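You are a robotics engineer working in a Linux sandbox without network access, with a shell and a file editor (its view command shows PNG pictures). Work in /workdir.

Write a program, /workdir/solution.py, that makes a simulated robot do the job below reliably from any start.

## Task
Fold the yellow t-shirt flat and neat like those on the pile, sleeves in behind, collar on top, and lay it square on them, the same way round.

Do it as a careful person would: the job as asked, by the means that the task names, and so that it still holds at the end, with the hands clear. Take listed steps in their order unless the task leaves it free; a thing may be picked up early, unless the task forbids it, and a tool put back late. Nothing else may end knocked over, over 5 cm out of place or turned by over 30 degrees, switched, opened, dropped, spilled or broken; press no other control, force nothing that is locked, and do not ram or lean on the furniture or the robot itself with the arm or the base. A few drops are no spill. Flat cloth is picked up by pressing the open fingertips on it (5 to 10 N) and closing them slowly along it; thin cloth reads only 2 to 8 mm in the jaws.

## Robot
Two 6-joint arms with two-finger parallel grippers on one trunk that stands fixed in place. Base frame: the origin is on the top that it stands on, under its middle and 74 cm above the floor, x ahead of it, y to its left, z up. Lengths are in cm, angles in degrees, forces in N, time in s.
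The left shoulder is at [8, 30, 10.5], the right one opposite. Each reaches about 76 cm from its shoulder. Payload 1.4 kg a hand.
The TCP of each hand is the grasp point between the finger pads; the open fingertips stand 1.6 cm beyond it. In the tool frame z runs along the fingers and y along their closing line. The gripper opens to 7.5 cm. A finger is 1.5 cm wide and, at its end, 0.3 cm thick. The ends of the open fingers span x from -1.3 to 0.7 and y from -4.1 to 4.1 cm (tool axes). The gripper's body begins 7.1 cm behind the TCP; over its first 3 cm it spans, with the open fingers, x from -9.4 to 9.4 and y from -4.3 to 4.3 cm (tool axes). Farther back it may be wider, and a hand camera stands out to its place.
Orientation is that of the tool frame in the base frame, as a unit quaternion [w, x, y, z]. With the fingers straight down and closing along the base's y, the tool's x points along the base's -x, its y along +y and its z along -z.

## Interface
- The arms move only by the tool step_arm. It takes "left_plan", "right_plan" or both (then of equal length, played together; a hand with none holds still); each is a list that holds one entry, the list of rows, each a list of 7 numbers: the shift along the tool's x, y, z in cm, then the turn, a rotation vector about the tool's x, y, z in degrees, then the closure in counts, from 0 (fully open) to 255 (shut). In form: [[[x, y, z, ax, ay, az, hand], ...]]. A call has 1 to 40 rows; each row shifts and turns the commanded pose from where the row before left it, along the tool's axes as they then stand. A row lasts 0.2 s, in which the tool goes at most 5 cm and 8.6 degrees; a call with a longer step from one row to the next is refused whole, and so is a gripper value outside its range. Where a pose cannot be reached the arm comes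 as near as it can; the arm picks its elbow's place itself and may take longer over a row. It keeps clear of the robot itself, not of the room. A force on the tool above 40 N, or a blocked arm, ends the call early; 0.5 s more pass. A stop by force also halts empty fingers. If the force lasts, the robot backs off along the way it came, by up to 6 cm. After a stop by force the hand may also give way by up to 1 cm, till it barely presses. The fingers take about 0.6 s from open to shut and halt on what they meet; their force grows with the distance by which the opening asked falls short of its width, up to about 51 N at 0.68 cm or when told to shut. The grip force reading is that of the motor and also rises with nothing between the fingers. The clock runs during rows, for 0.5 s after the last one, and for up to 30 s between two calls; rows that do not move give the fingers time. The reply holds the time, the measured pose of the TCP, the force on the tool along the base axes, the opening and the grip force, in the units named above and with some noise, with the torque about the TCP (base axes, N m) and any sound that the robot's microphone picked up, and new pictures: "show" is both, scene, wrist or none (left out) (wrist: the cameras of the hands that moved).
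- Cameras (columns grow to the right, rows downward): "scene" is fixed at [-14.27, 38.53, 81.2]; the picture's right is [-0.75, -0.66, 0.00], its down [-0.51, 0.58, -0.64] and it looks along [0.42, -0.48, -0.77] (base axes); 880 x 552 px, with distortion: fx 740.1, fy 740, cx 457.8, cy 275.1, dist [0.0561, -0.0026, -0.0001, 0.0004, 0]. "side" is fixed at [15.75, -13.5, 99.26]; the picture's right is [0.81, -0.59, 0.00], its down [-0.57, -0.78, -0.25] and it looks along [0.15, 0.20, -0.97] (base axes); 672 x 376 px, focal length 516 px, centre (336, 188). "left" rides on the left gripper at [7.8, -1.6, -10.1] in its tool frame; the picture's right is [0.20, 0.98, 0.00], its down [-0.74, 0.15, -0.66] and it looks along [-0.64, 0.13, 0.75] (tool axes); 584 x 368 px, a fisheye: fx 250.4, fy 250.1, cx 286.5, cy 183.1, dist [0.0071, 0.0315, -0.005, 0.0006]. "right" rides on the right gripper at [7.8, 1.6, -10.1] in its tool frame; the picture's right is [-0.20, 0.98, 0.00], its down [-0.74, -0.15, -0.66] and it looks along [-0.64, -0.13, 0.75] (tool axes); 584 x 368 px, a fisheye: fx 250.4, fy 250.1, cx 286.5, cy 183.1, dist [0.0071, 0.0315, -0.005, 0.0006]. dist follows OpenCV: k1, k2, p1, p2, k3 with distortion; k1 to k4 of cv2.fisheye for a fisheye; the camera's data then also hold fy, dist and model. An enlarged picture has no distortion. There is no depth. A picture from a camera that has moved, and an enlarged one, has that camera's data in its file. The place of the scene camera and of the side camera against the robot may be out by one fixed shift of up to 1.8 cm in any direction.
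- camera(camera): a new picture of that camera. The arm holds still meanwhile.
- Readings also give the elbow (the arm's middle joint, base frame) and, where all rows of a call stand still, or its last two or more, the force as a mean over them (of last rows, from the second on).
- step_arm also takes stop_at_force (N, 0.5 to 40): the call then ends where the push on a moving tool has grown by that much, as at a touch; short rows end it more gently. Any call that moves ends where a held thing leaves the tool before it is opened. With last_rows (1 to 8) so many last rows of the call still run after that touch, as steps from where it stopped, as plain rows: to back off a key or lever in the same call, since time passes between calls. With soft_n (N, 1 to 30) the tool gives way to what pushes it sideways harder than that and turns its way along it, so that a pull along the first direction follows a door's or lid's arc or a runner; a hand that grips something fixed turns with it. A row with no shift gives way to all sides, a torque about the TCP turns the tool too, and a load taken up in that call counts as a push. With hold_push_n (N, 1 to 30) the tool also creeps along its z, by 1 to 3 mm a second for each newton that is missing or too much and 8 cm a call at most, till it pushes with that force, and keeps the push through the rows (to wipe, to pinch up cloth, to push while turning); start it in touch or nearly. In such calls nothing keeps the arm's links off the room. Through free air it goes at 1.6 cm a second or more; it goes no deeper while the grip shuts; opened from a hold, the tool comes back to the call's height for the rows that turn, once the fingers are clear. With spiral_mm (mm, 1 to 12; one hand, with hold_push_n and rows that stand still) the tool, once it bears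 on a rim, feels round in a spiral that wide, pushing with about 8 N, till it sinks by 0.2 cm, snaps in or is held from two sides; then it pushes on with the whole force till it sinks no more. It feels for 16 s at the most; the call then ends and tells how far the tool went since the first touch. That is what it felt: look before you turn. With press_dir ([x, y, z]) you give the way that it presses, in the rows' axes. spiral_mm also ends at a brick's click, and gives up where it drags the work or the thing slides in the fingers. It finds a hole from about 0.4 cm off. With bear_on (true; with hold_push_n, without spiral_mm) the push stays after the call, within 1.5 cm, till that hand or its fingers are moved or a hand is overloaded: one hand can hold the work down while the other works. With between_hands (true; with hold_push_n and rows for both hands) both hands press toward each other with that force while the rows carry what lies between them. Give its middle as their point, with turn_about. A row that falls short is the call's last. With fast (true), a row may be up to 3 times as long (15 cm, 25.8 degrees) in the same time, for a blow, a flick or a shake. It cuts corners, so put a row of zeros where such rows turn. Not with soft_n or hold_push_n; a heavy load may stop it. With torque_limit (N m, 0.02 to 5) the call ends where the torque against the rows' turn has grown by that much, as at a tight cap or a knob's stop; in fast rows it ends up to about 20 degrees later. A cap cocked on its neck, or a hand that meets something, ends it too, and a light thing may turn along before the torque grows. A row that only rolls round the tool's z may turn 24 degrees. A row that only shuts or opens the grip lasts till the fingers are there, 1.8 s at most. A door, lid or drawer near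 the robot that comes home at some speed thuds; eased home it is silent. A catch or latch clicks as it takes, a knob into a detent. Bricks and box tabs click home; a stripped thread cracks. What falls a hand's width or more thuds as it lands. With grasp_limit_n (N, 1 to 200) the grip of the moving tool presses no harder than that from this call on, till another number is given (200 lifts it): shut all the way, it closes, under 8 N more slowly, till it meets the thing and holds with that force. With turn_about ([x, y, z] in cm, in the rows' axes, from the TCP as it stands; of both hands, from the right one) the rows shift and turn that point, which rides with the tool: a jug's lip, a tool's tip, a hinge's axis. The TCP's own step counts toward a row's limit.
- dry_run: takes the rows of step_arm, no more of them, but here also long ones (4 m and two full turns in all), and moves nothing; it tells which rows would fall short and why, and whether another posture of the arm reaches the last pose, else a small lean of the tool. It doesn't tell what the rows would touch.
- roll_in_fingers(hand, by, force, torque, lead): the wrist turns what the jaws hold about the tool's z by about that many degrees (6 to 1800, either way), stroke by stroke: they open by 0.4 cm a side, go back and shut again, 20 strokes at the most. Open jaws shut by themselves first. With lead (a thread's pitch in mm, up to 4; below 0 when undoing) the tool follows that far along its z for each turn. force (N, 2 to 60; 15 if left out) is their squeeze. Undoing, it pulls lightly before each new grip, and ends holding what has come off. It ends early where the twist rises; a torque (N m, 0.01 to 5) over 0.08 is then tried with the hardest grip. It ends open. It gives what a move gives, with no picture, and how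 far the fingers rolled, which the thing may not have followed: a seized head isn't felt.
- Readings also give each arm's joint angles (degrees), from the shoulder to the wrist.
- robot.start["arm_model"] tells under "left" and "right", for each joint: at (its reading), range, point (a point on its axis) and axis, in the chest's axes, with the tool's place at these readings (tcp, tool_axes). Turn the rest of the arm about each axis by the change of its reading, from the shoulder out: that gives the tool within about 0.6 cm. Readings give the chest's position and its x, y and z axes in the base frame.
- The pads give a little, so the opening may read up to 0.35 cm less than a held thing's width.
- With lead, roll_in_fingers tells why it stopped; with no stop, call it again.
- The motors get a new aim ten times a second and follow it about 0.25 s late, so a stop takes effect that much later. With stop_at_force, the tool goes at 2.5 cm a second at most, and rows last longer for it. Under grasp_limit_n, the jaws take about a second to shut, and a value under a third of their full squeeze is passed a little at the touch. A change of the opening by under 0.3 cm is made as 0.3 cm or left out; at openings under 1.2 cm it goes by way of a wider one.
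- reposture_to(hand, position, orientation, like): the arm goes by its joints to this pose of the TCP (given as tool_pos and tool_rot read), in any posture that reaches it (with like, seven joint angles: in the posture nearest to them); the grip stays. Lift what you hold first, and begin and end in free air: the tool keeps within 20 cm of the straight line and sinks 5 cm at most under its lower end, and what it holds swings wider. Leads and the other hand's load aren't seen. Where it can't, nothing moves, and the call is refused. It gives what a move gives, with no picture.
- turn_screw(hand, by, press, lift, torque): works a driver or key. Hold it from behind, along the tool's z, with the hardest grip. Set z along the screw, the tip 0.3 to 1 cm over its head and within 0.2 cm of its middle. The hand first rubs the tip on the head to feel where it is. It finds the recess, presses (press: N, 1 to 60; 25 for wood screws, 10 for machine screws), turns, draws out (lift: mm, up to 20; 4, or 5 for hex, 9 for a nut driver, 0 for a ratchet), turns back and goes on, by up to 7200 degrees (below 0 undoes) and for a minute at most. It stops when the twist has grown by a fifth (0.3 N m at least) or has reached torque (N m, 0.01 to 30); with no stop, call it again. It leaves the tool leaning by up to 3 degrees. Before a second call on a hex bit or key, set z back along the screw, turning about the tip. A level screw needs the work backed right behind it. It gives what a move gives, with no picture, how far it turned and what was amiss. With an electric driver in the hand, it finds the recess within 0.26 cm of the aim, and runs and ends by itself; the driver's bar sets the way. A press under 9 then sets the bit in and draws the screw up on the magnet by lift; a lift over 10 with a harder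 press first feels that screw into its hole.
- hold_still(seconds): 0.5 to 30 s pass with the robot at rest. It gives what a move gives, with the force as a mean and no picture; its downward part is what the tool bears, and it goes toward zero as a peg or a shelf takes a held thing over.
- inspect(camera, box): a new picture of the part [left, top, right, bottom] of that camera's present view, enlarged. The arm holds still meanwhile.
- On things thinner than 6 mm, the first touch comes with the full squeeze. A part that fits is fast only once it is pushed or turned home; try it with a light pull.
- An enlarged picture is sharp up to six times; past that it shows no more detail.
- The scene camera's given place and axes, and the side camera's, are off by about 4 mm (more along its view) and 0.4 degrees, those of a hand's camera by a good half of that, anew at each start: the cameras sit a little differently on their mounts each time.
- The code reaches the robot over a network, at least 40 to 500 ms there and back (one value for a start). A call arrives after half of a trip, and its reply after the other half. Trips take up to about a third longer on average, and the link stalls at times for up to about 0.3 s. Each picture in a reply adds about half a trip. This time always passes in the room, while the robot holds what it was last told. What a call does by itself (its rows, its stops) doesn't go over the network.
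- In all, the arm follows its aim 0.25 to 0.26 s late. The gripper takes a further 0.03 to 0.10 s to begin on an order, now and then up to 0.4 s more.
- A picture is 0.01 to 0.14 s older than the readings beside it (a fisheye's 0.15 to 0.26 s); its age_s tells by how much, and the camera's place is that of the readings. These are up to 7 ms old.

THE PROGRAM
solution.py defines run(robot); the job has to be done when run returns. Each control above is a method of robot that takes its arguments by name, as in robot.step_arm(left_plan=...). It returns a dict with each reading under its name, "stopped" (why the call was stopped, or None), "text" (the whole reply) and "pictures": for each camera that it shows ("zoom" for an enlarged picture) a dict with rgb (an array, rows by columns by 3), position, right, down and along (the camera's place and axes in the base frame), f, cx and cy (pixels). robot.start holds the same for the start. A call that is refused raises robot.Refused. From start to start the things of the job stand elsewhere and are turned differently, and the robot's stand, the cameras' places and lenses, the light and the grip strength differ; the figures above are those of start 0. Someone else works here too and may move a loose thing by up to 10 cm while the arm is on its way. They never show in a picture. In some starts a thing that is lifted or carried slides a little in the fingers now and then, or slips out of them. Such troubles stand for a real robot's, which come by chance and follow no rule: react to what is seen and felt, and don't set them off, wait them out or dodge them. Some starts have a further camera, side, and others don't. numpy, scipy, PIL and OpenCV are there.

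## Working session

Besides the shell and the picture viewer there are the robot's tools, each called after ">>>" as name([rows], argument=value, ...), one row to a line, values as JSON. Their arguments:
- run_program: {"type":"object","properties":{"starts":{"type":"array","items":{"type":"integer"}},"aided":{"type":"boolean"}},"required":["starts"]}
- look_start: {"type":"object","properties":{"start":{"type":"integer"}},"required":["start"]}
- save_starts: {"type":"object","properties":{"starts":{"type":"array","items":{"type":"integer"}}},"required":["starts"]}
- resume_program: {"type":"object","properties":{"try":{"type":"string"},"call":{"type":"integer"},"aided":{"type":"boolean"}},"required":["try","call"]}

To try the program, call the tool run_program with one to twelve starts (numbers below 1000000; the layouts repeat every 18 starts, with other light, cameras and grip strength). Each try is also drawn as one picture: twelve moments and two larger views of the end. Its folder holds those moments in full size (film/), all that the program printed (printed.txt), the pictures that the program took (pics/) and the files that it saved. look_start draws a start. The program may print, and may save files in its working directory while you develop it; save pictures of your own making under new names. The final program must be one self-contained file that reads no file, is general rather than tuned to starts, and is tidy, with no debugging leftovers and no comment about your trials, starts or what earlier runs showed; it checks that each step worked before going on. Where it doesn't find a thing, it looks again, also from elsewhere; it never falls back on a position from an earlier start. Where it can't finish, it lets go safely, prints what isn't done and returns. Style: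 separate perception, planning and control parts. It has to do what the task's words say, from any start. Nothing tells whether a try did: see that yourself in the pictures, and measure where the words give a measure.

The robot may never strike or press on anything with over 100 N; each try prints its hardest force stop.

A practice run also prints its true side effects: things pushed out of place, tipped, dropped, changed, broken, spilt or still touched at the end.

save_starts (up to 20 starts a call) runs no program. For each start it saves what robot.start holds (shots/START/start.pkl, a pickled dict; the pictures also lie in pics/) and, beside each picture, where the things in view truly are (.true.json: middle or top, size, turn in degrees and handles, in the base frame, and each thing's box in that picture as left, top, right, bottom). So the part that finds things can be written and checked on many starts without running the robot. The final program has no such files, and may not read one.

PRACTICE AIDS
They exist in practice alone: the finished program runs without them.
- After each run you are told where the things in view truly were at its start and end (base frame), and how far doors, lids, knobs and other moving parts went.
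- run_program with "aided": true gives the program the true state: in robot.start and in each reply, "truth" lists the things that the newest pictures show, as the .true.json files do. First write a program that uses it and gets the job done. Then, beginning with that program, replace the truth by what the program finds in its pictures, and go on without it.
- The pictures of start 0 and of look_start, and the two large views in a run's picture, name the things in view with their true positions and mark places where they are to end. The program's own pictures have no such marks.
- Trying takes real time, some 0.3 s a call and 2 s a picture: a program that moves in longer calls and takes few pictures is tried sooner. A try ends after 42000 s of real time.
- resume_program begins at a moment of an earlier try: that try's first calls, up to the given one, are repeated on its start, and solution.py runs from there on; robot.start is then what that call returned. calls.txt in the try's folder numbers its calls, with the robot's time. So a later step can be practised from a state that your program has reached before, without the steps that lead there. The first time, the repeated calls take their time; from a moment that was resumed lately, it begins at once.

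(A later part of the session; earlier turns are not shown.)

```bash
cd /workdir && cat src/a_model.py
```

```text
"""Spread out the yellow t-shirt, fold it like those on the pile and lay it on them.

Lengths are in cm and angles in degrees, in the robot's base frame. The file has four parts:
models (robot, cameras, shirt), perception, planning and control.
"""
import itertools
from copy import copy
from dataclasses import dataclass, replace
from functools import partial

import cv2
import numpy as np
from scipy import ndimage, optimize
from scipy.spatial import cKDTree
from scipy.spatial.transform import Rotation

# ======================================================================================
# Models
# ======================================================================================

HANDS = ("left", "right")
SIDE = {"left": 1, "right": -1}
UP = np.array([0.0, 0.0, 1.0])
FINGERS_DOWN = np.diag([-1.0, 1.0, -1.0])
TIP_IN_TOOL = np.array([-0.3, 0.0, 1.6])
FULL_GAP = 7.5
SHUT_FINGERS = np.array([[x, side * y, z] for side in (1, -1) for x, y, z in
                         ((1.0, 0.6, 1.9), (-1.6, 0.6, 1.9), (1.8, 3.3, -4.5), (-5.0, 3.3, -4.5), (-6.0, 4.8, -7.5), (2.0, 4.8, -10.5))])

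# Upright parts of the stand (x, y, height, radius), and the plates under the arms.
POSTS = np.array([[0, 0, 3, 5.8], [0, 0, 70, 2.5], [6, 30, 10, 6.0], [6, -30, 10, 6.0]])
POLE_LEAN = 0.16
PLATE_X, PLATE_Y = (2.4, 9.6), (20.0, 40.0)

# Balls (x, y, z, radius) that enclose the left hand's fingers, body and camera, in the tool frame.
FINGER_BALLS = 4
HAND_BALLS = np.array([[-0.3, 2.5, -0.5, 1.8], [-0.3, -2.5, -0.5, 1.8], [-2.5, 3, -5.2, 2.8], [-2.5, -3, -5.2, 2.8],
                       [-4.4, 2.8, -8.4, 3.6], [-4.4, -2.8, -8.4, 3.6], [-4.4, 0, -13, 3.4],
                       [2.5, -0.9, -11.6, 1.6], [8.8, -1.7, -11.4, 2.2]])


def length(v):
    return np.linalg.norm(v, axis=-1)


def unit(v):
    return np.asarray(v, float) / np.maximum(length(v), 1e-9)[..., None]


def angle_of(v):
    return np.degrees(np.arctan2(v[..., 1], v[..., 0]))


def heading(angle):
    return np.stack([np.cos(np.radians(angle)), np.sin(np.radians(angle))], -1)


def wrapped(angle, period=360.0):
    return (angle + period / 2) % period - period / 2


def turned(points, angle):
    """Plane points turned about the origin."""
    points = np.asarray(points, float)
    return points[..., :1] * heading(angle) + points[..., 1:2] * heading(angle + 90)


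def at_height(points, z):
    points = np.asarray(points, float)[..., :2]
    return np.concatenate([points, np.full_like(points[..., :1], z)], -1)


def grid_of(*axes):
    """All combinations of these values, one to a row."""
    return np.stack(np.meshgrid(*axes), -1).reshape(-1, len(axes))


def matrix_of(quaternion):
    return Rotation.from_quat(np.roll(quaternion, -1)).as_matrix()


def plate_gap(points):
    """How far points of the table plane lie from the plates under the arms; negative on them."""
    plate = np.array([PLATE_X, PLATE_Y])
    beyond = abs(np.stack([points[..., 0], abs(points[..., 1])], -1) - plate.mean(1)) - np.ptp(plate, axis=1) / 2
    return length(np.maximum(beyond, 0)) + np.minimum(beyond.max(-1), 0)


def resampled(line, step):
    """Points at even steps along a polyline."""
    line = np.asarray(line, float)
    run = np.r_[0, np.cumsum(length(np.diff(line, axis=0)))]
    count = max(int(round(run[-1] / step)), 2)
    stops = (np.arange(count) + 0.5) * run[-1] / count
    return np.stack([np.interp(stops, run, column) for column in line.T], -1)


class Chain:
    """Closed-form kinematics and rough shape of one arm. Poses are given at the fingertips."""

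    def __init__(self, hand, model, chest):
        live = [i for i, axis in enumerate(model["axis"]) if np.any(axis)]
        point, axis = np.array(model["point"])[live] + chest, unit(np.array(model["axis"])[live])
        tool = Rotation.from_matrix(np.array(model["tool_axes"]).T).as_matrix()
        tip = np.array(model["tcp"]) + chest + tool @ TIP_IN_TOOL
        wrist = point[5] + axis[5] * ((point[4] - point[5]) @ axis[5])
        self.range = np.array(model["range"])[live]
        self.foot = point[0, :2]
        self.shoulder = length((point[1] - point[0])[:2]), point[1, 2]
        self.links = length(np.diff([*point[1:4], wrist], axis=0))
        self.wrist_in_tool = tool.T @ (wrist - tip)
        self.hand_balls = HAND_BALLS[:, :3] * [1, SIDE[hand], 1] - TIP_IN_TOOL
        self.radii = np.r_[HAND_BALLS[:, 3], 3.8, 4.0, 4.4, 3.8, 3.8, 4.4, 5.5, 3.8, 3.8, 3.8, 4.2]
        self.sign = np.sign([axis[0, 2], 1, 1, 1, np.cross(axis[4], tool[:, 2]) @ axis[3], -axis[5] @ tool[:, 2]])
        self.zero = np.array(model["at"])[live] - self._solve(tip, tool)[0]

    def _solve(self, tip, rot):
        """Joint angles and the places of the joints from wrist to shoulder; NaN where out of reach."""
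        wrist = tip + rot @ self.wrist_in_tool
        flat = wrist[..., :2] - self.foot
        out = at_height(unit(flat), 0.0)
        along = rot[..., 2]
        pitch = np.arctan2((along * out).sum(-1), along[..., 2]) % (2 * np.pi)
        swing = np.arcsin(np.clip(along[..., 1] * out[..., 0] - along[..., 0] * out[..., 1], -1, 1))

        def ray(tilt):
            return out * np.sin(tilt)[..., None] + UP * np.cos(tilt)[..., None]

        hinge = ray(pitch + np.pi / 2)
        roll = np.arctan2((rot[..., 1] * hinge).sum(-1), (rot[..., 0] * hinge).sum(-1))
        a, b, c = self.links
        r = length(flat) - self.shoulder[0] - c * np.sin(pitch)
        z = wrist[..., 2] - self.shoulder[1] - c * np.cos(pitch)
        with np.errstate(invalid="ignore"):
            elbow = np.arccos((r * r + z * z - a * a - b * b) / (2 * a * b))
        upper = np.arctan2(r, z) - np.arctan2(b * np.sin(elbow), a + b * np.cos(elbow))
        angles = np.stack([np.arctan2(flat[..., 1], flat[..., 0]), upper, elbow, pitch - upper - elbow, swing, roll], -1)
        shoulder = at_height(self.foot, self.shoulder[1]) + self.shoulder[0] * out
        places = wrist, wrist - 5.5 * hinge, wrist - c * ray(pitch), shoulder + a * ray(upper), shoulder
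        return np.degrees(angles) * self.sign, places, ray(upper + elbow - np.pi / 2)

    def slack(self, tip, rot):
        """Degrees left to the nearest joint limit; negative where a pose is out of reach."""
        angles = self._solve(tip, rot)[0]
        room = np.minimum(angles + self.zero - self.range[:, 0], self.range[:, 1] - angles - self.zero).min(-1)
        return np.nan_to_num(np.minimum(room, (angles[..., 2] - 14) / 3), nan=-99.0)

    def balls(self, tip, rot, gap=FULL_GAP):
        """Centres of the balls that enclose hand and arm."""
        _, (wrist, motor, end, elbow, shoulder), crest = self._solve(tip, rot)
        links = (end, elbow + 5 * crest), (elbow, shoulder)
        arm = [wrist, motor] + [a + share * (b - a) for a, b in links for share in (0, 0.25, 0.5, 0.75)] + [shoulder]
        inward = np.sign(self.hand_balls) * [0, 1, 0] * (np.arange(len(HAND_BALLS)) < FINGER_BALLS)[:, None]
        closed = np.minimum((FULL_GAP - np.asarray(gap)) / 2, 2.3)[..., None, None]
        hand = tip[..., None, :] + (self.hand_balls - closed * inward) @ np.swapaxes(rot, -1, -2)
        return np.concatenate([hand, np.stack(arm, -2)], -2)

    def clearance(self, balls):
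        """Least gap of hand and forearm to the stand, and of the hand to its own upper arm."""
        hand, free = len(HAND_BALLS), len(self.radii) - 4
        offset = balls[..., :free, None, :] - POSTS[:, :3]
        offset[..., 2] = np.maximum(offset[..., 2], 0)
        stand = length(offset) - POSTS[:, 3] - self.radii[:free, None]
        own = length(balls[..., :hand, None, :] - balls[..., None, free:, :]) - self.radii[:hand, None] - self.radii[free:]
        return np.minimum(stand.min((-2, -1)), own.min((-2, -1)))

    def bearing(self, point):
        return angle_of(np.asarray(point, float)[..., :2] - self.foot)


class View:
    """One picture with its camera."""

    def __init__(self, picture, shift=0.0):
        self.rgb = picture["rgb"]
        self.pos = np.array(picture["position"], float) + shift
        self.axes = np.array([picture["right"], picture["down"], picture["along"]], float)
        self.focal = np.array([picture["f"], picture.get("fy", picture["f"])], float)
        self.centre = np.array([picture["cx"], picture["cy"]], float)
        self.dist = np.array(picture.get("dist", np.zeros(5)), float)
        self.fisheye = picture.get("model") == "fisheye"
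        self.clear = np.ones(self.rgb.shape[:2], np.float32)

    def block(self, corners):
        """Marks as hidden what lies behind the solid with these corners."""
        pixels = self.project(corners, np.pi / 2)
        cv2.fillConvexPoly(self.clear, cv2.convexHull(np.rint(pixels).astype(np.int32)), 0)

    def moved(self, pivot, rot, place):
        """The same picture, with its camera turned about a point and carried along with it to a new place."""
        view = copy(self)
        view.pos, view.axes = place + rot @ (self.pos - pivot), self.axes @ rot.T
        return view

    def corrected(self, change):
        """The same picture, with a rotation vector and a shift added to its camera's pose."""
        return self.moved(self.pos, Rotation.from_rotvec(change[:3], degrees=True).as_matrix(), self.pos + change[3:])

    def project(self, points, widest=1.0):
        """Pixels of points in space; far outside the picture for points out of view."""
        d = (np.asarray(points, float) - self.pos) @ self.axes.T
        k = self.dist
        if self.fisheye:
            r = np.maximum(length(d[..., :2]), 1e-9)
            a = np.arctan2(r, d[..., 2])
            a2 = a * a
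            xy = d[..., :2] * (a * (1 + a2 * (k[0] + a2 * (k[1] + a2 * (k[2] + a2 * k[3])))) / r)[..., None]
            ahead = a < widest
        else:
            x, y = np.moveaxis(d[..., :2] / np.maximum(d[..., 2:], 1), -1, 0)
            r2 = np.minimum(x * x + y * y, 4)
            s = 1 + r2 * (k[0] + r2 * (k[1] + r2 * k[4]))
            xy = np.stack([x * s + 2 * k[2] * x * y + k[3] * (r2 + 2 * x * x),
                           y * s + k[2] * (r2 + 2 * y * y) + 2 * k[3] * x * y], -1)
            ahead = d[..., 2] > 1
        return np.where(ahead[..., None], xy * self.focal + self.centre, -1e4)

    def on_plane(self, pixels, z):
        """Where the rays through these pixels meet the level plane at height z."""
        pixels = np.asarray(pixels, float)
        camera = np.array([[self.focal[0], 0, self.centre[0]], [0, self.focal[1], self.centre[1]], [0, 0, 1]])
        undistort = cv2.fisheye.undistortPoints if self.fisheye else cv2.undistortPoints
        rays = at_height(undistort(pixels.reshape(-1, 1, 2), camera, self.dist).reshape(pixels.shape), 1.0) @ self.axes
        return (self.pos + rays * (z - self.pos[2]) / np.minimum(rays[..., 2:], -1e-3))[..., :2]


class Pattern:
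    """The rim of a shirt: x runs from the collar down its length, y across from the middle."""

    def __init__(self, half, dip):
        """Takes the edges of one half, from the lower end up to the neck, and the depth of the neckline."""
        mirrored = [np.array(edge[::-1]) * [1, -1] for edge in half[::-1]]
        end = [mirrored[-1][-1], half[0][0]]
        neck = [NECK, (0.8 * dip, 2.8), (dip, 0.0), (0.8 * dip, -2.8), mirrored[0][0]]
        edges = [resampled(edge, 1.0) for edge in [end, *half, neck, *mirrored]]
        self.middle = np.array([half[0][0][0] / 2, 0.0])
        self.points = np.concatenate(edges)
        self.normals = np.concatenate([turned(unit(np.gradient(edge, axis=0)), -90) for edge in edges])
        self.edge = np.concatenate([np.full(len(edge), i) for i, edge in enumerate(edges)])
        self.corners = np.flatnonzero(self.edge != np.roll(self.edge, 1))
        self.tree = cKDTree(self.points)

    def outside(self, points):
        """How far points lie outside the rim; negative inside it."""
        nearest = self.tree.query(points)[1]
        return ((points - self.points[nearest]) * self.normals[nearest]).sum(-1)


SHIRT_LENGTH, FOLDED_LENGTH, FOLDED_WIDTH = 43.2, 22.9, 18.9
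PILE_HEIGHT, PILE_RIM_HEIGHT, PACKET_RIM_HEIGHT = 4.2, 2.8, 1.6
NECK, SLEEVE_TIP, CUFF_END, ARMPIT, HEM = (0.0, 5.1), (11.0, 25.1), (19.1, 19.7), (17.6, 16.2), (SHIRT_LENGTH, 16.2)
PRINT, ORANGE_SPOT_Y = np.array([17.0, 0.0]), 3.9
OPEN = Pattern([[HEM, ARMPIT], [ARMPIT, CUFF_END], [CUFF_END, SLEEVE_TIP], [SLEEVE_TIP, (4.4, 13.5), (1.7, 6.9), NECK]], 1.2)
FOLDED = Pattern([[(FOLDED_LENGTH, FOLDED_WIDTH / 2), (1.8, FOLDED_WIDTH / 2)], [(1.8, FOLDED_WIDTH / 2), NECK]], 0.0)
```

```bash
cd /workdir && cat src/b_percept.py
```

```text
# ======================================================================================
# Perception
# ======================================================================================

CELL = 0.25
GRID_ORIGIN = np.array([-20.0, -85.0])
GRID = GRID_ORIGIN + CELL * np.moveaxis(np.indices((340, 680)), 0, -1)
TABLE_TINT = 0.78, 1.21


def sampled(image, pixels):
    pixels = np.asarray(pixels, np.float32)
    rows = pixels.reshape(-1, pixels.shape[-2], 2)
    return cv2.remap(image, rows[..., 0], rows[..., 1], cv2.INTER_LINEAR).reshape(pixels.shape[:-1] + image.shape[2:])


def on_grid(layer, points):
    """Values of a plan-view layer at points of the table plane."""
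    cells = np.clip(np.rint((np.asarray(points)[..., :2] - GRID_ORIGIN) / CELL).astype(int), 0, np.array(layer.shape[:2]) - 1)
    return layer[cells[..., 0], cells[..., 1]]


def grown(mask, by):
    """The mask widened by so many cm, or narrowed if that is negative."""
    disc = cv2.getStructuringElement(cv2.MORPH_ELLIPSE, (2 * int(round(abs(by) / CELL)) + 1,) * 2)
    return (cv2.dilate if by > 0 else cv2.erode)(mask.astype(np.uint8), disc) > 0


def largest_patch(mask):
    labels, count = ndimage.label(mask)
    return labels == 1 + np.argmax(np.bincount(labels.ravel())[1:]) if count else mask


def hull_of(mask):
    corners = cv2.convexHull(cv2.findNonZero(mask.astype(np.uint8)))
    return cv2.fillConvexPoly(np.zeros(mask.shape, np.uint8), corners, 1) > 0


def depth_of(mask):
    """For each cell, how far it lies inside the mask."""
    return CELL * cv2.distanceTransform(mask.astype(np.uint8), cv2.DIST_L2, 5)


def area_of(mask):
    return np.count_nonzero(mask) * CELL ** 2


def balanced(rgb):
    """The picture without its colour cast, judged by the blue table."""
    r, g, b = (rgb[::4, ::4].reshape(-1, 3).astype(np.float32) + 4).T
    table = (r > 0.64 * g) & (r < 0.95 * g) & (b > g) & (b < 1.5 * g) & (b > 1.2 * r) & (g > 45) & (b < 250)
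    if table.sum() < 200:
        return rgb
    gain = [TABLE_TINT[0] / np.median(r[table] / g[table]), 1, TABLE_TINT[1] / np.median(b[table] / g[table])]
    return np.clip(rgb * np.float32(gain / np.max(gain)), 0, 255).astype(np.uint8)


class Colours:
    """Colour classes of a picture, from ratios that do not depend on its brightness."""

    def __init__(self, rgb):
        r, g, b = np.moveaxis(cv2.GaussianBlur(rgb.astype(np.float32), (0, 0), 0.7) + 4, -1, 0)
        self.value = np.maximum(np.maximum(r, g), b)
        self.yellow = (b < 0.58 * g) & (g > 0.62 * r) & (g < 1.06 * r) & (r > 35)
        self.warm = (b < 0.85 * g) & (g > 0.55 * r) & (g < 1.1 * r) & (r > 30)
        self.orange = (g < 0.58 * r) & (b < 0.5 * r) & (r > 60)
        self.teal = (r < 0.65 * g) & (b < 1.14 * g) & (b > 0.72 * g) & (g > 30)
        self.blue = (b > 1.08 * g) & (g > 1.08 * r) & (b > 1.27 * r) & (b > 35)
        self.pale = (b > 0.78 * g) & (r > 0.85 * b) & (g > 0.8 * r)


def camera_shift(view):
    """How far a fixed camera truly stands from its given place, judged by the dark plates under the arms."""
    points, normals = [], []
    for side in (1, -1):
        for x in np.arange(PLATE_X[0] + 0.6, PLATE_X[1] - 0.5, 0.4):
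            points += [(x, side * PLATE_Y[0]), (x, side * PLATE_Y[1])]
            normals += [(0, -side), (0, side)]
        for y in np.r_[PLATE_Y[0] + np.arange(0.6, 7, 0.6), PLATE_Y[1] - np.arange(0.6, 7, 0.6)]:
            points += [(PLATE_X[0], side * y), (PLATE_X[1], side * y)]
            normals += [(-1, 0), (1, 0)]
    points, normals = at_height(points, 0.2), at_height(normals, 0.0)
    rgb = view.rgb.astype(np.float32)
    blue = cv2.GaussianBlur(np.maximum(rgb[..., 2] - rgb[..., 0], 0), (0, 0), 0.7)
    dark = cv2.GaussianBlur((rgb.max(-1) < 110).astype(np.float32), (0, 0), 0.7)
    best = np.zeros(3)
    for span, step, gap in ((3.0, 0.5, 0.5), (0.6, 0.15, 0.25)):
        axis = np.arange(-span, span + 1e-6, step)
        shifts = best + grid_of(axis, axis, axis)
        inner = view.project(points - gap * normals - shifts[:, None])
        outer = view.project(points + gap * normals - shifts[:, None])
        score = (np.maximum(sampled(blue, outer) - sampled(blue, inner), 0) * sampled(dark, inner)).sum(1)
        best = shifts[np.argmax(score / max(score.max(), 1) - 0.004 * (shifts ** 2).sum(1))]
    return best


def unblocked(view, balls):
    """Picture mask that is 1 where none of the balls (x, y, z, radius) or the stand is in the way."""
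    mask = view.clear.copy()
    stand = [(x - POLE_LEAN * z, y, z, 0.8 * radius) for x, y, top, radius in POSTS for z in np.arange(0, top + 1, 2.0)]
    for *centre, radius in [*balls, *stand]:
        depth = (centre - view.pos) @ view.axes[2]
        if depth > 1:
            pixel = view.project(centre)
            cv2.circle(mask, (int(pixel[0]), int(pixel[1])), int((radius + 0.7) * view.focal[0] / depth), 0, -1)
    return mask


class PlanView:
    """The table from straight above, put together from several pictures; earlier ones take precedence."""

    def __init__(self, views, balls, z=0.4):
        self.rgb = np.zeros(GRID.shape[:2] + (3,), np.uint8)
        self.seen = np.zeros(GRID.shape[:2], bool)
        self.z = z
        for view in views:
            self.add(view, balls)

    def add(self, view, balls):
        pixels = view.project(at_height(GRID, self.z))
        new = (sampled(unblocked(view, balls), pixels) > 0.99) & ~self.seen
        self.rgb[new] = sampled(balanced(view.rgb), pixels)[new]
        self.seen |= new


def find_table(plan):
    """Front edge (x), right edge and left edge (y) of the blue top, as far as it is seen."""
    top = grown(grown(Colours(plan.rgb).blue & plan.seen, -1.5), 1.5)
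    top &= largest_patch(grown(top, 12))
    edges = []
    for axis, way in ((0, 1), (1, -1), (1, 1)):
        ends = np.where(top, way * GRID[..., axis], -np.inf).max(axis)
        edges.append(way * np.sort(ends)[-int(8 / CELL)])
    return edges


@dataclass
class Outline:
    """The shirt from above: its region, its rim (anticlockwise, in steps of RIM_STEP, at height z) and its print."""
    mask: np.ndarray
    rim: np.ndarray
    normals: np.ndarray
    sure: np.ndarray
    printed: np.ndarray
    z: float

    def corners(self, reach=3.0):
        """Indices of the rim's outward corners, with the angle and the inward direction along the whole rim."""
        count = int(reach / RIM_STEP)
        back, ahead = np.roll(self.rim, count, 0) - self.rim, np.roll(self.rim, -count, 0) - self.rim
        angle = (angle_of(back) - angle_of(ahead)) % 360
        sharpest = angle == ndimage.minimum_filter1d(angle, 2 * count - 1, mode="wrap")
        return np.flatnonzero(sharpest & (angle < 155) & self.sure), angle, heading(angle_of(ahead) + angle / 2)


RIM_STEP = 0.5


def outline_of(mask, seen, ink, z):
    contour = max(cv2.findContours(mask.astype(np.uint8), cv2.RETR_EXTERNAL, cv2.CHAIN_APPROX_NONE)[0], key=len)
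    rim = ndimage.gaussian_filter1d(GRID_ORIGIN + CELL * contour[:, 0, ::-1], 1.2, axis=0, mode="wrap")
    rim = resampled(np.r_[rim, rim[:1]], RIM_STEP)
    normals = turned(unit(np.roll(rim, -2, 0) - np.roll(rim, 2, 0)), -90)
    return Outline(mask, rim, normals, on_grid(grown(seen, -0.75), rim), ink & grown(mask, -1.0), z)


def find_shirt(plan, table, folded=False):
    """The outline of the yellow shirt on the table (a mask), or None. A folded one runs straight where hidden or printed."""
    colours = Colours(plan.rgb)
    core = grown(grown(colours.yellow & plan.seen & table, -0.25), 0.25)
    core &= largest_patch(grown(core, 1.5))
    if area_of(core) < 60:
        return None
    core = ndimage.binary_propagation(core, mask=colours.yellow & plan.seen & grown(table, 4))
    filled = ndimage.binary_fill_holes(core | (grown(core, 0.25) & colours.warm & table))
    bright = colours.value > 0.75 * np.median(colours.value[core])
    ink = (colours.pale & bright | colours.orange) & plan.seen & (hull_of(filled) if folded else grown(grown(filled, 4), -4))
    ink = grown(grown(ink, -0.25), 0.25) & grown(table, -0.5)
    mask = largest_patch(ndimage.binary_fill_holes(grown(grown(filled | ink, 0.25), -0.25)))
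    if folded:
        mask = ndimage.binary_fill_holes(mask | hull_of(mask) & (~plan.seen | grown(ink & colours.pale, 5)))
    return outline_of(mask, plan.seen, ink | colours.blue, plan.z)


@dataclass
class Frame:
    """A shirt's own axes on the table: from the middle of its collar end, x runs down its length."""
    origin: np.ndarray
    angle: float

    def place(self, points):
        return self.origin + turned(points, self.angle)

    def local(self, points):
        return turned(np.asarray(points)[..., :2] - self.origin, -self.angle)


@dataclass
class Match(Frame):
    """A placing of the flat pattern on an outline; fit tells for each pattern point how well it lies on the rim."""
    fit: np.ndarray
    score: float


def likely_placings(pattern, rim, normals, count=70):
    """Origins and angles of the pattern that many pairs of like-turned rim and pattern points vote for."""
    turn = angle_of(normals)[:, None] - angle_of(pattern.normals)
    corner = rim.min(0) - 35
    size = (rim.max(0) + 36 - corner).astype(int)
    found = []
    for angle in range(0, 360, 4):
        i, j = np.nonzero(np.abs(wrapped(turn - angle)) < 12)
        cells = np.rint(rim[i] - turned(pattern.points[j] - pattern.middle, angle) - corner).astype(int)
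        weight = 1 / np.sqrt(np.bincount(pattern.edge))[pattern.edge[j]]
        votes = np.bincount(cells[:, 0] * size[1] + cells[:, 1], weight, size.prod()).reshape(size)
        votes = cv2.GaussianBlur(votes.astype(np.float32), (0, 0), 0.8)
        peaks = np.argwhere((votes == cv2.dilate(votes, np.ones((5, 5)))) & (votes > 0.75 * votes.max()))
        found += [(votes[tuple(p)], *(corner + p - turned(pattern.middle, angle)), angle) for p in peaks]
    found = np.array(sorted(found, reverse=True)[:count])
    return found[:, 1:3], found[:, 3]


def settle(points, normals, outline, origins, angles, tolerance=0.7):
    """Shifts and turns each placing of a shape till it lies best on the rim. Returns origins, angles and the fit of each point."""
    rim = outline.rim[outline.sure]
    tree = cKDTree(np.c_[rim, 3 * outline.normals[outline.sure]])
    for slack in np.maximum([1.5, 1.2, 0.9, 0, 0, 0], tolerance):
        arms, facing = turned(points, angles[:, None]), turned(normals, angles[:, None])
        gap, nearest = tree.query(np.concatenate([origins[:, None] + arms, 3 * facing], -1), distance_upper_bound=3)
        fit = np.exp(-0.5 * (gap / slack) ** 2)
        miss = ((rim[nearest % len(rim)] - origins[:, None] - arms) * facing).sum(-1)
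        slope = np.concatenate([facing, (turned(arms, 90) * facing).sum(-1, keepdims=True)], -1)
        step = np.linalg.solve(np.einsum("kn,kni,knj->kij", fit, slope, slope) + np.diag([1, 1, 100]),
                               np.einsum("kn,kni->ki", fit * miss, slope)[..., None])[..., 0]
        origins, angles = origins + step[:, :2], angles + np.degrees(step[:, 2])
    return origins, angles, np.minimum(1.25 * fit, 1)


def match_pattern(pattern, outline, print_bonus=3.0):
    """The distinct ways in which part of the pattern fits the outline, best first."""
    placings = likely_placings(pattern, outline.rim[outline.sure], outline.normals[outline.sure])
    cloth, ink = GRID[::6, ::6][outline.mask[::6, ::6]], GRID[outline.printed]
    matches = []
    for origin, angle, row in zip(*settle(pattern.points, pattern.normals, outline, *placings)):
        match = Match(origin, angle, row, 0.0)
        edges = (np.sqrt(np.bincount(pattern.edge, row) + 1) - 1).sum()
        corners = (row[pattern.corners - 2] * row[pattern.corners + 1]).sum()
        match.score = 2 * edges + 2 * corners + 8 * (pattern.outside(match.local(cloth)) < 0.5).mean()
        if len(ink) > 50 and length(match.local(ink.mean(0)) - PRINT) < 5:
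            match.score += print_bonus
        matches.append(match)
    distinct = []
    for match in sorted(matches, key=lambda m: -m.score):
        if all(abs(wrapped(match.angle - m.angle)) > 15 or length(match.origin - m.origin) > 6 for m in distinct):
            distinct.append(match)
    return distinct


def recognise(outline):
    """The match of the open pattern, if one is clearly the best; else None."""
    best, *others = match_pattern(OPEN, outline)
    return best if best.score > max([25.5] + [match.score for match in others]) + 2.5 else None


def follow(frame, before, part, after, shift):
    """The frame of a part of the rim (a mask of its points) that should have moved by about this shift; None if it lies elsewhere."""
    origins, angles, fit = settle(frame.local(before.rim[part]), turned(before.normals[part], -frame.angle), after,
                                  frame.origin + np.outer([1.0, 0.5, 0.0], shift), np.full(3, frame.angle))
    best = np.argmax(fit.sum(1) - np.arange(3))
    return Frame(origins[best], angles[best]) if fit[best].sum() * RIM_STEP > 10 else None


def print_area(outline, frame):
    """How much of the print shows, where it belongs."""
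    return area_of(outline.printed & (length(frame.local(GRID) - PRINT) < 9))


def local_shift(outline, frame, part, reach):
    """How far a part of the pattern (a mask of its points) has to be shifted, in the frame's axes, to lie on the rim."""
    axis = np.arange(-reach, reach + 0.01, 0.2)
    shifts = grid_of(axis, axis)
    tree = cKDTree(np.c_[frame.local(outline.rim), turned(outline.normals, -frame.angle)])
    gaps = tree.query(np.c_[OPEN.points, OPEN.normals][part] + np.c_[shifts, 0 * shifts][:, None])[0]
    return shifts[np.argmin(np.minimum(gaps, 1.2).mean(1) + 0.01 * length(shifts))]


@dataclass
class Slab(Frame):
    """A folded shirt as a rectangle, with what spoils that shape."""
    length: float = FOLDED_LENGTH
    width: float = FOLDED_WIDTH
    taper: float = 0.0
    skew: float = 0.0
    overhang: float = 0.0
    fill: float = 1.0
    collar: float = 0.0

    def middle(self):
        return self.place([self.length / 2, 0])

    def moved(self, middle, angle):
        return replace(self, origin=middle - self.length / 2 * heading(angle), angle=angle)

    def rim(self):
        """The points of the folded pattern, scaled to its size."""
        return FOLDED.points * [self.length / FOLDED_LENGTH, self.width / FOLDED_WIDTH]

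    def distance(self, other):
        """About how far the corners of another slab lie from where they would if it lay square on this one."""
        return length(other.middle() - self.middle()) + 0.2 * abs(wrapped(other.angle - self.angle))

    def edge_errors(self, rim):
        """How far a rim's least and greatest x and y, in this slab's frame, lie from its own edges."""
        local = self.local(rim)
        return np.r_[local.min(0), local.max(0)] - [0, -self.width / 2, self.length, self.width / 2]

    def flaw(self, wanted_length, wanted_width, fold_shift):
        """Its worst fault, as a multiple of what is allowed."""
        faults = [self.length - wanted_length, self.width - wanted_width, self.taper, self.skew, self.overhang, 1 - self.fill,
                  self.collar + fold_shift]
        return (np.abs(faults) / [1.8, 2.0, 2.8, 2.8, 1.5, 0.11, 2.2]).max()

    def outside(self, points):
        """How far points lie outside the rectangle; negative inside it."""
        size = np.array([self.length, self.width])
        return (abs(self.local(points) - [self.length / 2, 0]) - size / 2).max(-1)


def median_line(x, y):
    """Slope and offset of a line through points, unmoved by a few strays."""
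    i, j = np.nonzero(x[:, None] - x > 3)
    slope = np.median((y[i] - y[j]) / (x[i] - x[j])) if len(i) else 0.0
    return slope, np.median(y - slope * x)


def folded_edge(outline, frame, side):
    """How far a shirt's folded side lies from its middle line at the collar and at the hem, and by how much it bulges."""
    (x, y), facing = (frame.local(outline.rim) * [1, side]).T, side * turned(outline.normals, -frame.angle)[:, 1]
    slope, offset = median_line(x[facing > 0.8], y[facing > 0.8])
    return offset + slope * np.array([0, SHIRT_LENGTH]), (y - slope * x - offset).max()


def fit_slab(outline, angle):
    """The rectangle of a folded shirt whose length runs from the collar roughly in this direction."""
    frame = Frame(GRID[outline.mask].mean(0), angle)
    for _ in range(3):
        (x, y), facing = frame.local(outline.rim).T, turned(outline.normals, -frame.angle)
        sides = [(side * facing[:, 1] > 0.8) & (side * y > 0) for side in (1, -1)]
        (left_slope, left), (right_slope, right) = (median_line(x[side], y[side]) for side in sides)
        frame = Frame(frame.place([0, (left + right) / 2]), frame.angle + np.degrees((left_slope + right_slope) / 2))
    end = (facing[:, 0] > 0.8) & (x > 0)
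    skew, far = median_line(y[end], x[end])
    near = np.sort(x)[2]
    slab = Slab(frame.place([near, 0]), frame.angle, far - near, left - right)
    slab.taper, slab.skew = (left_slope - right_slope) * slab.length, skew * slab.width
    slab.overhang = slab.outside(outline.rim).max()
    slab.fill = outline.mask[slab.outside(GRID) < 0].mean()
    slab.collar = local_shift(outline, slab, length(OPEN.points) < 7.5, 4.6)[1]
    return slab


def find_creases(plan, outline, slab):
    """Mask of the narrow shadows that ridges cast on the plain cloth of a folded shirt, away from its collar and its edges."""
    colours = Colours(plan.rgb)
    plain = grown(outline.mask & colours.yellow & plan.seen, -0.75) & (length((slab.local(GRID) - [0.5, slab.collar]) * [1, 1.1]) > 8.0)

    def brightness(reach):
        total, weight = (cv2.GaussianBlur(np.float32(layer), (0, 0), reach / CELL) for layer in (plain * np.log(colours.value), plain))
        return total / (weight + 1e-6)

    return plain & (slab.outside(GRID) < -2.25) & (brightness(1.5) - brightness(0.45) > 0.06)


def collar_slip(plan, outline, slab):
    """How far to one side the collar of a folded shirt lies from where its print says it should."""
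    spot = largest_patch(grown(Colours(plan.rgb).orange & outline.mask, -0.5))
    return slab.collar + ORANGE_SPOT_Y - slab.local(GRID[spot].mean(0))[1] if spot.any() else 0.0


def uncovered(plan, outline):
    """How far the top of the pile shows beyond the shirt that lies on it."""
    beyond = depth_of(~outline.mask)
    return beyond[grown(Colours(plan.rgb).teal & plan.seen & (beyond < 6), -0.5)].max(initial=0.0)


def relocate(slab, outline):
    """The slab, moved onto an outline that shows part of it; None if there is no such outline near it."""
    if outline is None or outline.sure.sum() < 20:
        return None
    tries = grid_of(*2 * [np.arange(-6, 7, 3)], np.arange(-20, 21, 10))
    middles, angles, fit = settle(slab.rim() - [slab.length / 2, 0], FOLDED.normals, outline,
                                  slab.middle() + tries[:, :2], slab.angle + tries[:, 2], 1.5)
    best = np.argmax(fit.sum(1))
    log("NOTE relocate", fit[best].mean().round(2), (fit[best].sum() / outline.sure.sum() / RIM_STEP).round(2))  # dev
    return slab.moved(middles[best], angles[best]) if fit[best].sum() > max(22, 0.55 * outline.sure.sum() * RIM_STEP) else None


def pile_outline(plan):
    """The outline of the teal shirt on top of the pile, or None."""
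    colours = Colours(plan.rgb)
    teal = grown(grown(colours.teal & plan.seen, -0.25), 0.25)
    teal &= largest_patch(grown(grown(teal, -0.5), 3))
    if area_of(teal) < 40:
        return None
    ink = colours.pale & (colours.value > 1.1 * np.median(colours.value[teal])) | colours.orange
    outline = outline_of(hull_of(teal), plan.seen & ~colours.yellow & grown(teal, 3), ink, plan.z)
    return outline if outline.sure.sum() > 20 else None


def find_pile(plan, angle=None):
    """The match of the folded pattern that agrees best with the pile's rim and print, and roughly with this angle; or None."""
    outline = pile_outline(plan)
    matches = match_pattern(FOLDED, outline, 12.0) if outline else []
    return next((match for match in matches if angle is None or abs(wrapped(match.angle - angle)) < 40), None)


def camera_error(view, pile):
    """The correction of a hand camera's pose with which the pile appears in its true shape and at its known place."""
    outline = pile_outline(PlanView([view], [], PILE_RIM_HEIGHT))
    pixels = view.project(at_height(outline.rim[outline.sure], outline.z))

    def misfit(change):
        return np.r_[FOLDED.outside(pile.local(view.corrected(change).on_plane(pixels, outline.z))), 0.08 * change]

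    def slopes(change):
        return np.array([misfit(change + step) - misfit(change - step) for step in np.eye(6) / 4]).T * 2

    return optimize.least_squares(misfit, np.zeros(6), slopes, loss="soft_l1", f_scale=0.5, max_nfev=20).x


def pile_slide(plan, pile, side):
    """How far the top of the pile has slid toward this side, judged by as much of that edge as shows."""
    x, y = np.moveaxis(pile.local(GRID) * [1, side] - [pile.length / 2, pile.width / 2], -1, 0)
    teal = grown(grown(Colours(plan.rgb).teal & plan.seen, -0.25), 0.25) & (abs(x) < 7.5) & (abs(y) < 5)
    return np.clip(np.sort(y[teal])[-20] + 0.9, 0, 3) if area_of(teal) > 4 else 0.0


def moved_pile(plan, pile):
    """Where the pile now stands if it shows well outside its known place; else None."""
    beside = pile.outside(GRID)
    stray = grown(Colours(plan.rgb).teal & plan.seen & (beside > 1.5) & (beside < 14), -0.5)
    return find_pile(plan, pile.angle) if area_of(stray) > 12 else None
```

```bash
cd /workdir && sed -i 's/^CAP, REDO = .*/CAP, REDO = 520, False/' src/dev.py && python build.py && (time timeout 500 python fake.py 9 heap,up,first,strip,pack,piled 2>&1 | tail -20); grep -n "check_cap" -A2 src/dev.py
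```

```text
shove left [17. 12. -0.] [15. 16.  0.] -6
shove right [ 18. -15.  -0.] [ 13. -11.  -0.] -6
shove left [25. 16. -0.] [28. 10. -0.] 26
shove right [ 23. -11.  -0.] [ 38. -15.  -1.] 26
shove right [ 31. -13.  -0.] [ 27. -34.  -0.] 80
shove right [ 29. -32.  -0.] [ 22. -32.   0.] -1
28:def check_cap(job, step, cap=None):
29-    if step == job.open_up and job.arms.reading["time"] > (CAP if cap is None or REDO else cap): raise Unfinished("cap")
30-def local_truth():
real	0m21.037s
user	0m20.287s
sys	0m0.576s
```

>>> run_program(starts=[459,387,423,333,315,297,279,457,385,367,386,368], aided=true)

```text
start 459: the program ran to its end; ended at 616 s after 271 calls; force stops 0; side effects: none; picture: runs/066_start459/film.png
truly, at the start (base frame, cm): yellow t-shirt middle [20.6, -13.6, 3.6], its own corners (two of the hem, then the upper outer ends) [[19.7, -14.2, 2.4], [20.0, -15.0, 0.1], [23.8, -10.1, 0.1], [19.3, -23.8, 0.1]], the middle of its top edge [26.7, -17.2, 0.5], 18% lying open; sun cap middle [43.0, -64.0, 4.7], turned -20.0 degrees; folded teal t-shirt middle [7.5, -55.1, 3.1], turned -85.0 degrees; folded red t-shirt middle [7.7, -55.7, 1.0], turned -88.0 degrees
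truly, at the end (base frame, cm): yellow t-shirt middle [4.7, -58.1, 5.4], its own corners (two of the hem, then the upper outer ends) [[12.0, -45.2, 4.8], [14.0, -58.9, 5.2], [5.8, -51.3, 4.7], [7.5, -62.1, 5.7]], the middle of its top edge [16.4, -57.0, 4.3], 29% lying open; sun cap middle [43.0, -64.0, 4.7], turned -20.0 degrees; folded teal t-shirt middle [7.5, -55.1, 3.1], turned -85.0 degrees; folded red t-shirt middle [7.7, -55.7, 1.0], turned -88.0 degrees
Not done: cap.

start 387: the program ran to its end; ended at 468 s after 214 calls; force stops 0; side effects: none; picture: runs/066_start387/film.png
truly, at the start (base frame, cm): yellow t-shirt middle [20.6, -13.6, 3.6], its own corners (two of the hem, then the upper outer ends) [[19.7, -14.2, 2.4], [20.0, -15.0, 0.1], [23.8, -10.1, 0.1], [19.3, -23.8, 0.1]], the middle of its top edge [26.7, -17.2, 0.5], 18% lying open; sun cap middle [43.0, -64.0, 4.7], turned -20.0 degrees; folded teal t-shirt middle [7.5, -55.1, 3.1], turned -85.0 degrees; folded red t-shirt middle [7.7, -55.7, 1.0], turned -88.0 degrees
truly, at the end (base frame, cm): yellow t-shirt middle [7.0, -56.2, 5.4], its own corners (two of the hem, then the upper outer ends) [[15.0, -49.2, 4.3], [17.1, -58.0, 5.2], [8.6, -49.9, 5.5], [10.9, -60.9, 5.1]], the middle of its top edge [18.3, -52.9, 4.3], 28% lying open; sun cap middle [43.0, -64.0, 4.7], turned -20.0 degrees; folded teal t-shirt middle [7.5, -55.2, 3.1], turned -85.0 degrees; folded red t-shirt middle [7.7, -55.7, 1.0], turned -88.0 degrees
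Not done: cap.

start 423: the program ran to its end; ended at 595 s after 278 calls; force stops 0; side effects: none; picture: runs/066_start423/film.png
truly, at the start (base frame, cm): yellow t-shirt middle [20.6, -13.6, 3.6], its own corners (two of the hem, then the upper outer ends) [[19.7, -14.2, 2.4], [20.0, -15.0, 0.1], [23.8, -10.1, 0.1], [19.3, -23.8, 0.1]], the middle of its top edge [26.7, -17.2, 0.5], 18% lying open; sun cap middle [43.0, -64.0, 4.7], turned -20.0 degrees; folded teal t-shirt middle [7.5, -55.1, 3.1], turned -85.0 degrees; folded red t-shirt middle [7.7, -55.7, 1.0], turned -88.0 degrees
truly, at the end (base frame, cm): yellow t-shirt middle [6.9, -57.6, 5.4], its own corners (two of the hem, then the upper outer ends) [[13.8, -48.9, 4.8], [16.3, -60.2, 4.7], [9.7, -52.6, 5.5], [10.3, -61.6, 4.9]], the middle of its top edge [18.6, -55.3, 4.3], 29% lying open; sun cap middle [43.0, -64.0, 4.7], turned -20.0 degrees; folded teal t-shirt middle [7.9, -55.9, 3.1], turned -85.0 degrees; folded red t-shirt middle [7.7, -55.7, 1.0], turned -88.0 degrees
Not done: cap.

start 333: the program ran to its end; ended at 395 s after 199 calls; force stops 0; side effects: none; picture: runs/066_start333/film.png
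truly, at the start (base frame, cm): yellow t-shirt middle [20.6, -13.6, 3.6], its own corners (two of the hem, then the upper outer ends) [[19.7, -14.2, 2.4], [20.0, -15.0, 0.1], [23.8, -10.1, 0.1], [19.3, -23.8, 0.1]], the middle of its top edge [26.7, -17.2, 0.5], 18% lying open; sun cap middle [43.0, -64.0, 4.7], turned -20.0 degrees; folded teal t-shirt middle [7.5, -55.1, 3.1], turned -85.0 degrees; folded red t-shirt middle [7.7, -55.7, 1.0], turned -88.0 degrees
truly, at the end (base frame, cm): yellow t-shirt middle [6.4, -56.6, 5.8], its own corners (two of the hem, then the upper outer ends) [[12.0, -46.7, 4.4], [14.8, -58.0, 5.1], [7.2, -51.9, 5.1], [10.0, -57.6, 5.3]], the middle of its top edge [18.4, -55.4, 4.3], 28% lying open; sun cap middle [43.0, -64.0, 4.7], turned -20.0 degrees; folded teal t-shirt middle [7.6, -55.6, 3.1], turned -83.0 degrees; folded red t-shirt middle [7.7, -55.7, 1.0], turned -88.0 degrees
Not done: cap.

start 315: the program ran to its end; ended at 253 s after 122 calls; force stops 0; side effects: none; picture: runs/066_start315/film.png
truly, at the start (base frame, cm): yellow t-shirt middle [20.6, -13.6, 3.6], its own corners (two of the hem, then the upper outer ends) [[19.7, -14.2, 2.4], [20.0, -15.0, 0.1], [23.8, -10.1, 0.1], [19.3, -23.8, 0.1]], the middle of its top edge [26.7, -17.2, 0.5], 18% lying open; sun cap middle [43.0, -64.0, 4.7], turned -20.0 degrees; folded teal t-shirt middle [7.5, -55.1, 3.1], turned -85.0 degrees; folded red t-shirt middle [7.7, -55.7, 1.0], turned -88.0 degrees
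truly, at the end (base frame, cm): yellow t-shirt middle [6.7, -58.7, 5.3], its own corners (two of the hem, then the upper outer ends) [[15.2, -52.0, 4.5], [15.9, -61.6, 4.8], [9.4, -53.0, 5.0], [10.0, -61.2, 5.8]], the middle of its top edge [18.3, -57.1, 4.3], 29% lying open; sun cap middle [43.0, -64.0, 4.7], turned -20.0 degrees; folded teal t-shirt middle [7.8, -56.0, 3.1], turned -84.0 degrees; folded red t-shirt middle [7.7, -55.8, 1.0], turned -88.0 degrees
Not done: cap.

start 297: the program ran to its end; ended at 209 s after 119 calls; force stops 0; side effects: none; picture: runs/066_start297/film.png
truly, at the start (base frame, cm): yellow t-shirt middle [20.6, -13.6, 3.6], its own corners (two of the hem, then the upper outer ends) [[19.7, -14.2, 2.4], [20.0, -15.0, 0.1], [23.8, -10.1, 0.1], [19.3, -23.8, 0.1]], the middle of its top edge [26.7, -17.2, 0.5], 18% lying open; sun cap middle [43.0, -64.0, 4.7], turned -20.0 degrees; folded teal t-shirt middle [7.5, -55.1, 3.1], turned -85.0 degrees; folded red t-shirt middle [7.7, -55.7, 1.0], turned -88.0 degrees
truly, at the end (base frame, cm): yellow t-shirt middle [7.7, -57.2, 5.9], its own corners (two of the hem, then the upper outer ends) [[14.4, -47.1, 5.4], [14.8, -60.2, 5.3], [10.6, -52.4, 6.6], [9.2, -61.9, 5.8]], the middle of its top edge [17.7, -54.4, 4.3], 24% lying open; sun cap middle [43.0, -64.0, 4.7], turned -20.0 degrees; folded teal t-shirt middle [7.8, -56.6, 3.1], turned -87.0 degrees; folded red t-shirt middle [7.7, -55.7, 1.0], turned -88.0 degrees
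Not done: cap.

start 279: the program ran to its end; ended at 329 s after 163 calls; force stops 0; side effects: none; picture: runs/066_start279/film.png
truly, at the start (base frame, cm): yellow t-shirt middle [20.6, -13.6, 3.6], its own corners (two of the hem, then the upper outer ends) [[19.7, -14.2, 2.4], [20.0, -15.0, 0.1], [23.8, -10.1, 0.1], [19.3, -23.8, 0.1]], the middle of its top edge [26.7, -17.2, 0.5], 18% lying open; sun cap middle [43.0, -64.0, 4.7], turned -20.0 degrees; folded teal t-shirt middle [7.5, -55.1, 3.1], turned -85.0 degrees; folded red t-shirt middle [7.7, -55.7, 1.0], turned -88.0 degrees
truly, at the end (base frame, cm): yellow t-shirt middle [6.2, -56.6, 5.4], its own corners (two of the hem, then the upper outer ends) [[14.3, -47.3, 4.8], [15.0, -57.6, 5.1], [7.6, -50.6, 5.1], [9.9, -59.3, 6.2]], the middle of its top edge [18.2, -55.5, 4.3], 28% lying open; folded teal t-shirt middle [7.7, -56.0, 3.1], turned -86.0 degrees; folded red t-shirt middle [7.7, -55.7, 1.0], turned -88.0 degrees

start 457: the program ran to its end; ended at 514 s after 252 calls; force stops 0; side effects: none; picture: runs/066_start457/film.png
truly, at the start (base frame, cm): yellow t-shirt middle [19.2, 14.5, 3.6], its own corners (two of the hem, then the upper outer ends) [[19.7, 15.4, 2.4], [19.1, 16.0, 0.1], [17.9, 9.9, 0.1], [15.8, 24.2, 0.1]], the middle of its top edge [12.2, 15.0, 0.5], 18% lying open; folded teal t-shirt middle [14.0, 50.5, 3.1], turned 65.0 degrees; folded red t-shirt middle [14.6, 50.7, 1.0], turned 63.0 degrees
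truly, at the end (base frame, cm): yellow t-shirt middle [15.3, 51.8, 5.8], its own corners (two of the hem, then the upper outer ends) [[6.5, 45.7, 4.4], [6.2, 56.2, 4.3], [9.4, 49.2, 6.9], [14.2, 56.3, 5.6]], the middle of its top edge [4.9, 54.3, 4.4], 26% lying open; folded teal t-shirt middle [13.9, 50.8, 3.1], turned 63.0 degrees; folded red t-shirt middle [14.6, 50.7, 1.0], turned 63.0 degrees
Not done: cap.

start 385: the program ran to its end; ended at 277 s after 137 calls; force stops 0; side effects: none; picture: runs/066_start385/film.png
truly, at the start (base frame, cm): yellow t-shirt middle [19.2, 14.5, 3.6], its own corners (two of the hem, then the upper outer ends) [[19.7, 15.4, 2.4], [19.1, 16.0, 0.1], [17.9, 9.9, 0.1], [15.8, 24.2, 0.1]], the middle of its top edge [12.2, 15.0, 0.5], 18% lying open; folded teal t-shirt middle [14.0, 50.5, 3.1], turned 65.0 degrees; folded red t-shirt middle [14.6, 50.7, 1.0], turned 63.0 degrees
truly, at the end (base frame, cm): yellow t-shirt middle [16.3, 52.9, 5.6], its own corners (two of the hem, then the upper outer ends) [[7.5, 45.4, 4.3], [8.9, 59.7, 4.6], [11.4, 50.3, 5.9], [14.1, 56.8, 6.5]], the middle of its top edge [7.3, 57.0, 4.3], 27% lying open; folded teal t-shirt middle [13.7, 51.9, 3.1], turned 54.0 degrees; folded red t-shirt middle [14.6, 50.7, 1.0], turned 62.0 degrees; sun cap middle [-13.0, 64.0, 4.7], turned 160.0 degrees

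start 367: the program ran to its end; ended at 569 s after 246 calls; force stops 0; side effects: none; picture: runs/066_start367/film.png
truly, at the start (base frame, cm): yellow t-shirt middle [19.2, 14.5, 3.6], its own corners (two of the hem, then the upper outer ends) [[19.7, 15.4, 2.4], [19.1, 16.0, 0.1], [17.9, 9.9, 0.1], [15.8, 24.2, 0.1]], the middle of its top edge [12.2, 15.0, 0.5], 18% lying open; folded teal t-shirt middle [14.0, 50.5, 3.1], turned 65.0 degrees; folded red t-shirt middle [14.6, 50.7, 1.0], turned 63.0 degrees
truly, at the end (base frame, cm): yellow t-shirt middle [16.6, 53.9, 5.1], its own corners (two of the hem, then the upper outer ends) [[6.4, 51.6, 5.4], [8.4, 59.9, 4.9], [11.9, 50.0, 5.5], [13.3, 56.9, 5.3]], the middle of its top edge [6.3, 57.2, 4.4], 28% lying open; folded red t-shirt middle [14.6, 50.7, 1.0], turned 62.0 degrees; folded teal t-shirt middle [13.4, 51.6, 3.1], turned 54.0 degrees
Not done: cap.

start 386: the program ran to its end; ended at 266 s after 140 calls; force stops 0; side effects: none; picture: runs/066_start386/film.png
truly, at the start (base frame, cm): yellow t-shirt middle [21.7, 1.7, 3.6], its own corners (two of the hem, then the upper outer ends) [[22.6, 2.3, 2.4], [22.3, 3.1, 0.1], [18.5, -1.9, 0.1], [22.9, 11.9, 0.1]], the middle of its top edge [15.6, 5.2, 0.5], 18% lying open; folded teal t-shirt middle [29.6, 50.5, 3.1], turned 111.0 degrees; folded red t-shirt middle [29.4, 51.2, 1.0], turned 108.0 degrees
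truly, at the end (base frame, cm): yellow t-shirt middle [31.8, 49.2, 5.4], its own corners (two of the hem, then the upper outer ends) [[24.4, 40.1, 5.2], [26.7, 54.6, 5.3], [30.1, 41.6, 5.7], [27.9, 51.8, 5.8]], the middle of its top edge [20.2, 45.1, 4.3], 29% lying open; folded teal t-shirt middle [29.6, 50.5, 3.1], turned 111.0 degrees; folded red t-shirt middle [29.4, 51.2, 1.0], turned 108.0 degrees; sun cap middle [-8.0, 59.0, 4.7], turned 160.0 degrees
Not done: cap.

start 368: the program ran to its end; ended at 354 s after 172 calls; force stops 0; side effects: none; picture: runs/066_start368/film.png
truly, at the start (base frame, cm): yellow t-shirt middle [21.7, 1.7, 3.6], its own corners (two of the hem, then the upper outer ends) [[22.6, 2.3, 2.4], [22.3, 3.1, 0.1], [18.5, -1.9, 0.1], [22.9, 11.9, 0.1]], the middle of its top edge [15.6, 5.2, 0.5], 18% lying open; folded teal t-shirt middle [29.6, 50.5, 3.1], turned 111.0 degrees; folded red t-shirt middle [29.4, 51.2, 1.0], turned 108.0 degrees
truly, at the end (base frame, cm): yellow t-shirt middle [32.5, 49.2, 5.7], its own corners (two of the hem, then the upper outer ends) [[26.6, 40.0, 4.9], [25.6, 52.2, 4.7], [30.7, 43.9, 5.7], [27.7, 51.9, 6.6]], the middle of its top edge [21.1, 46.4, 4.3], 27% lying open; folded teal t-shirt middle [29.6, 50.5, 3.1], turned 111.0 degrees; folded red t-shirt middle [29.4, 51.2, 1.0], turned 108.0 degrees; sun cap middle [-8.0, 59.0, 4.7], turned 160.0 degrees
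Not done: cap.
```

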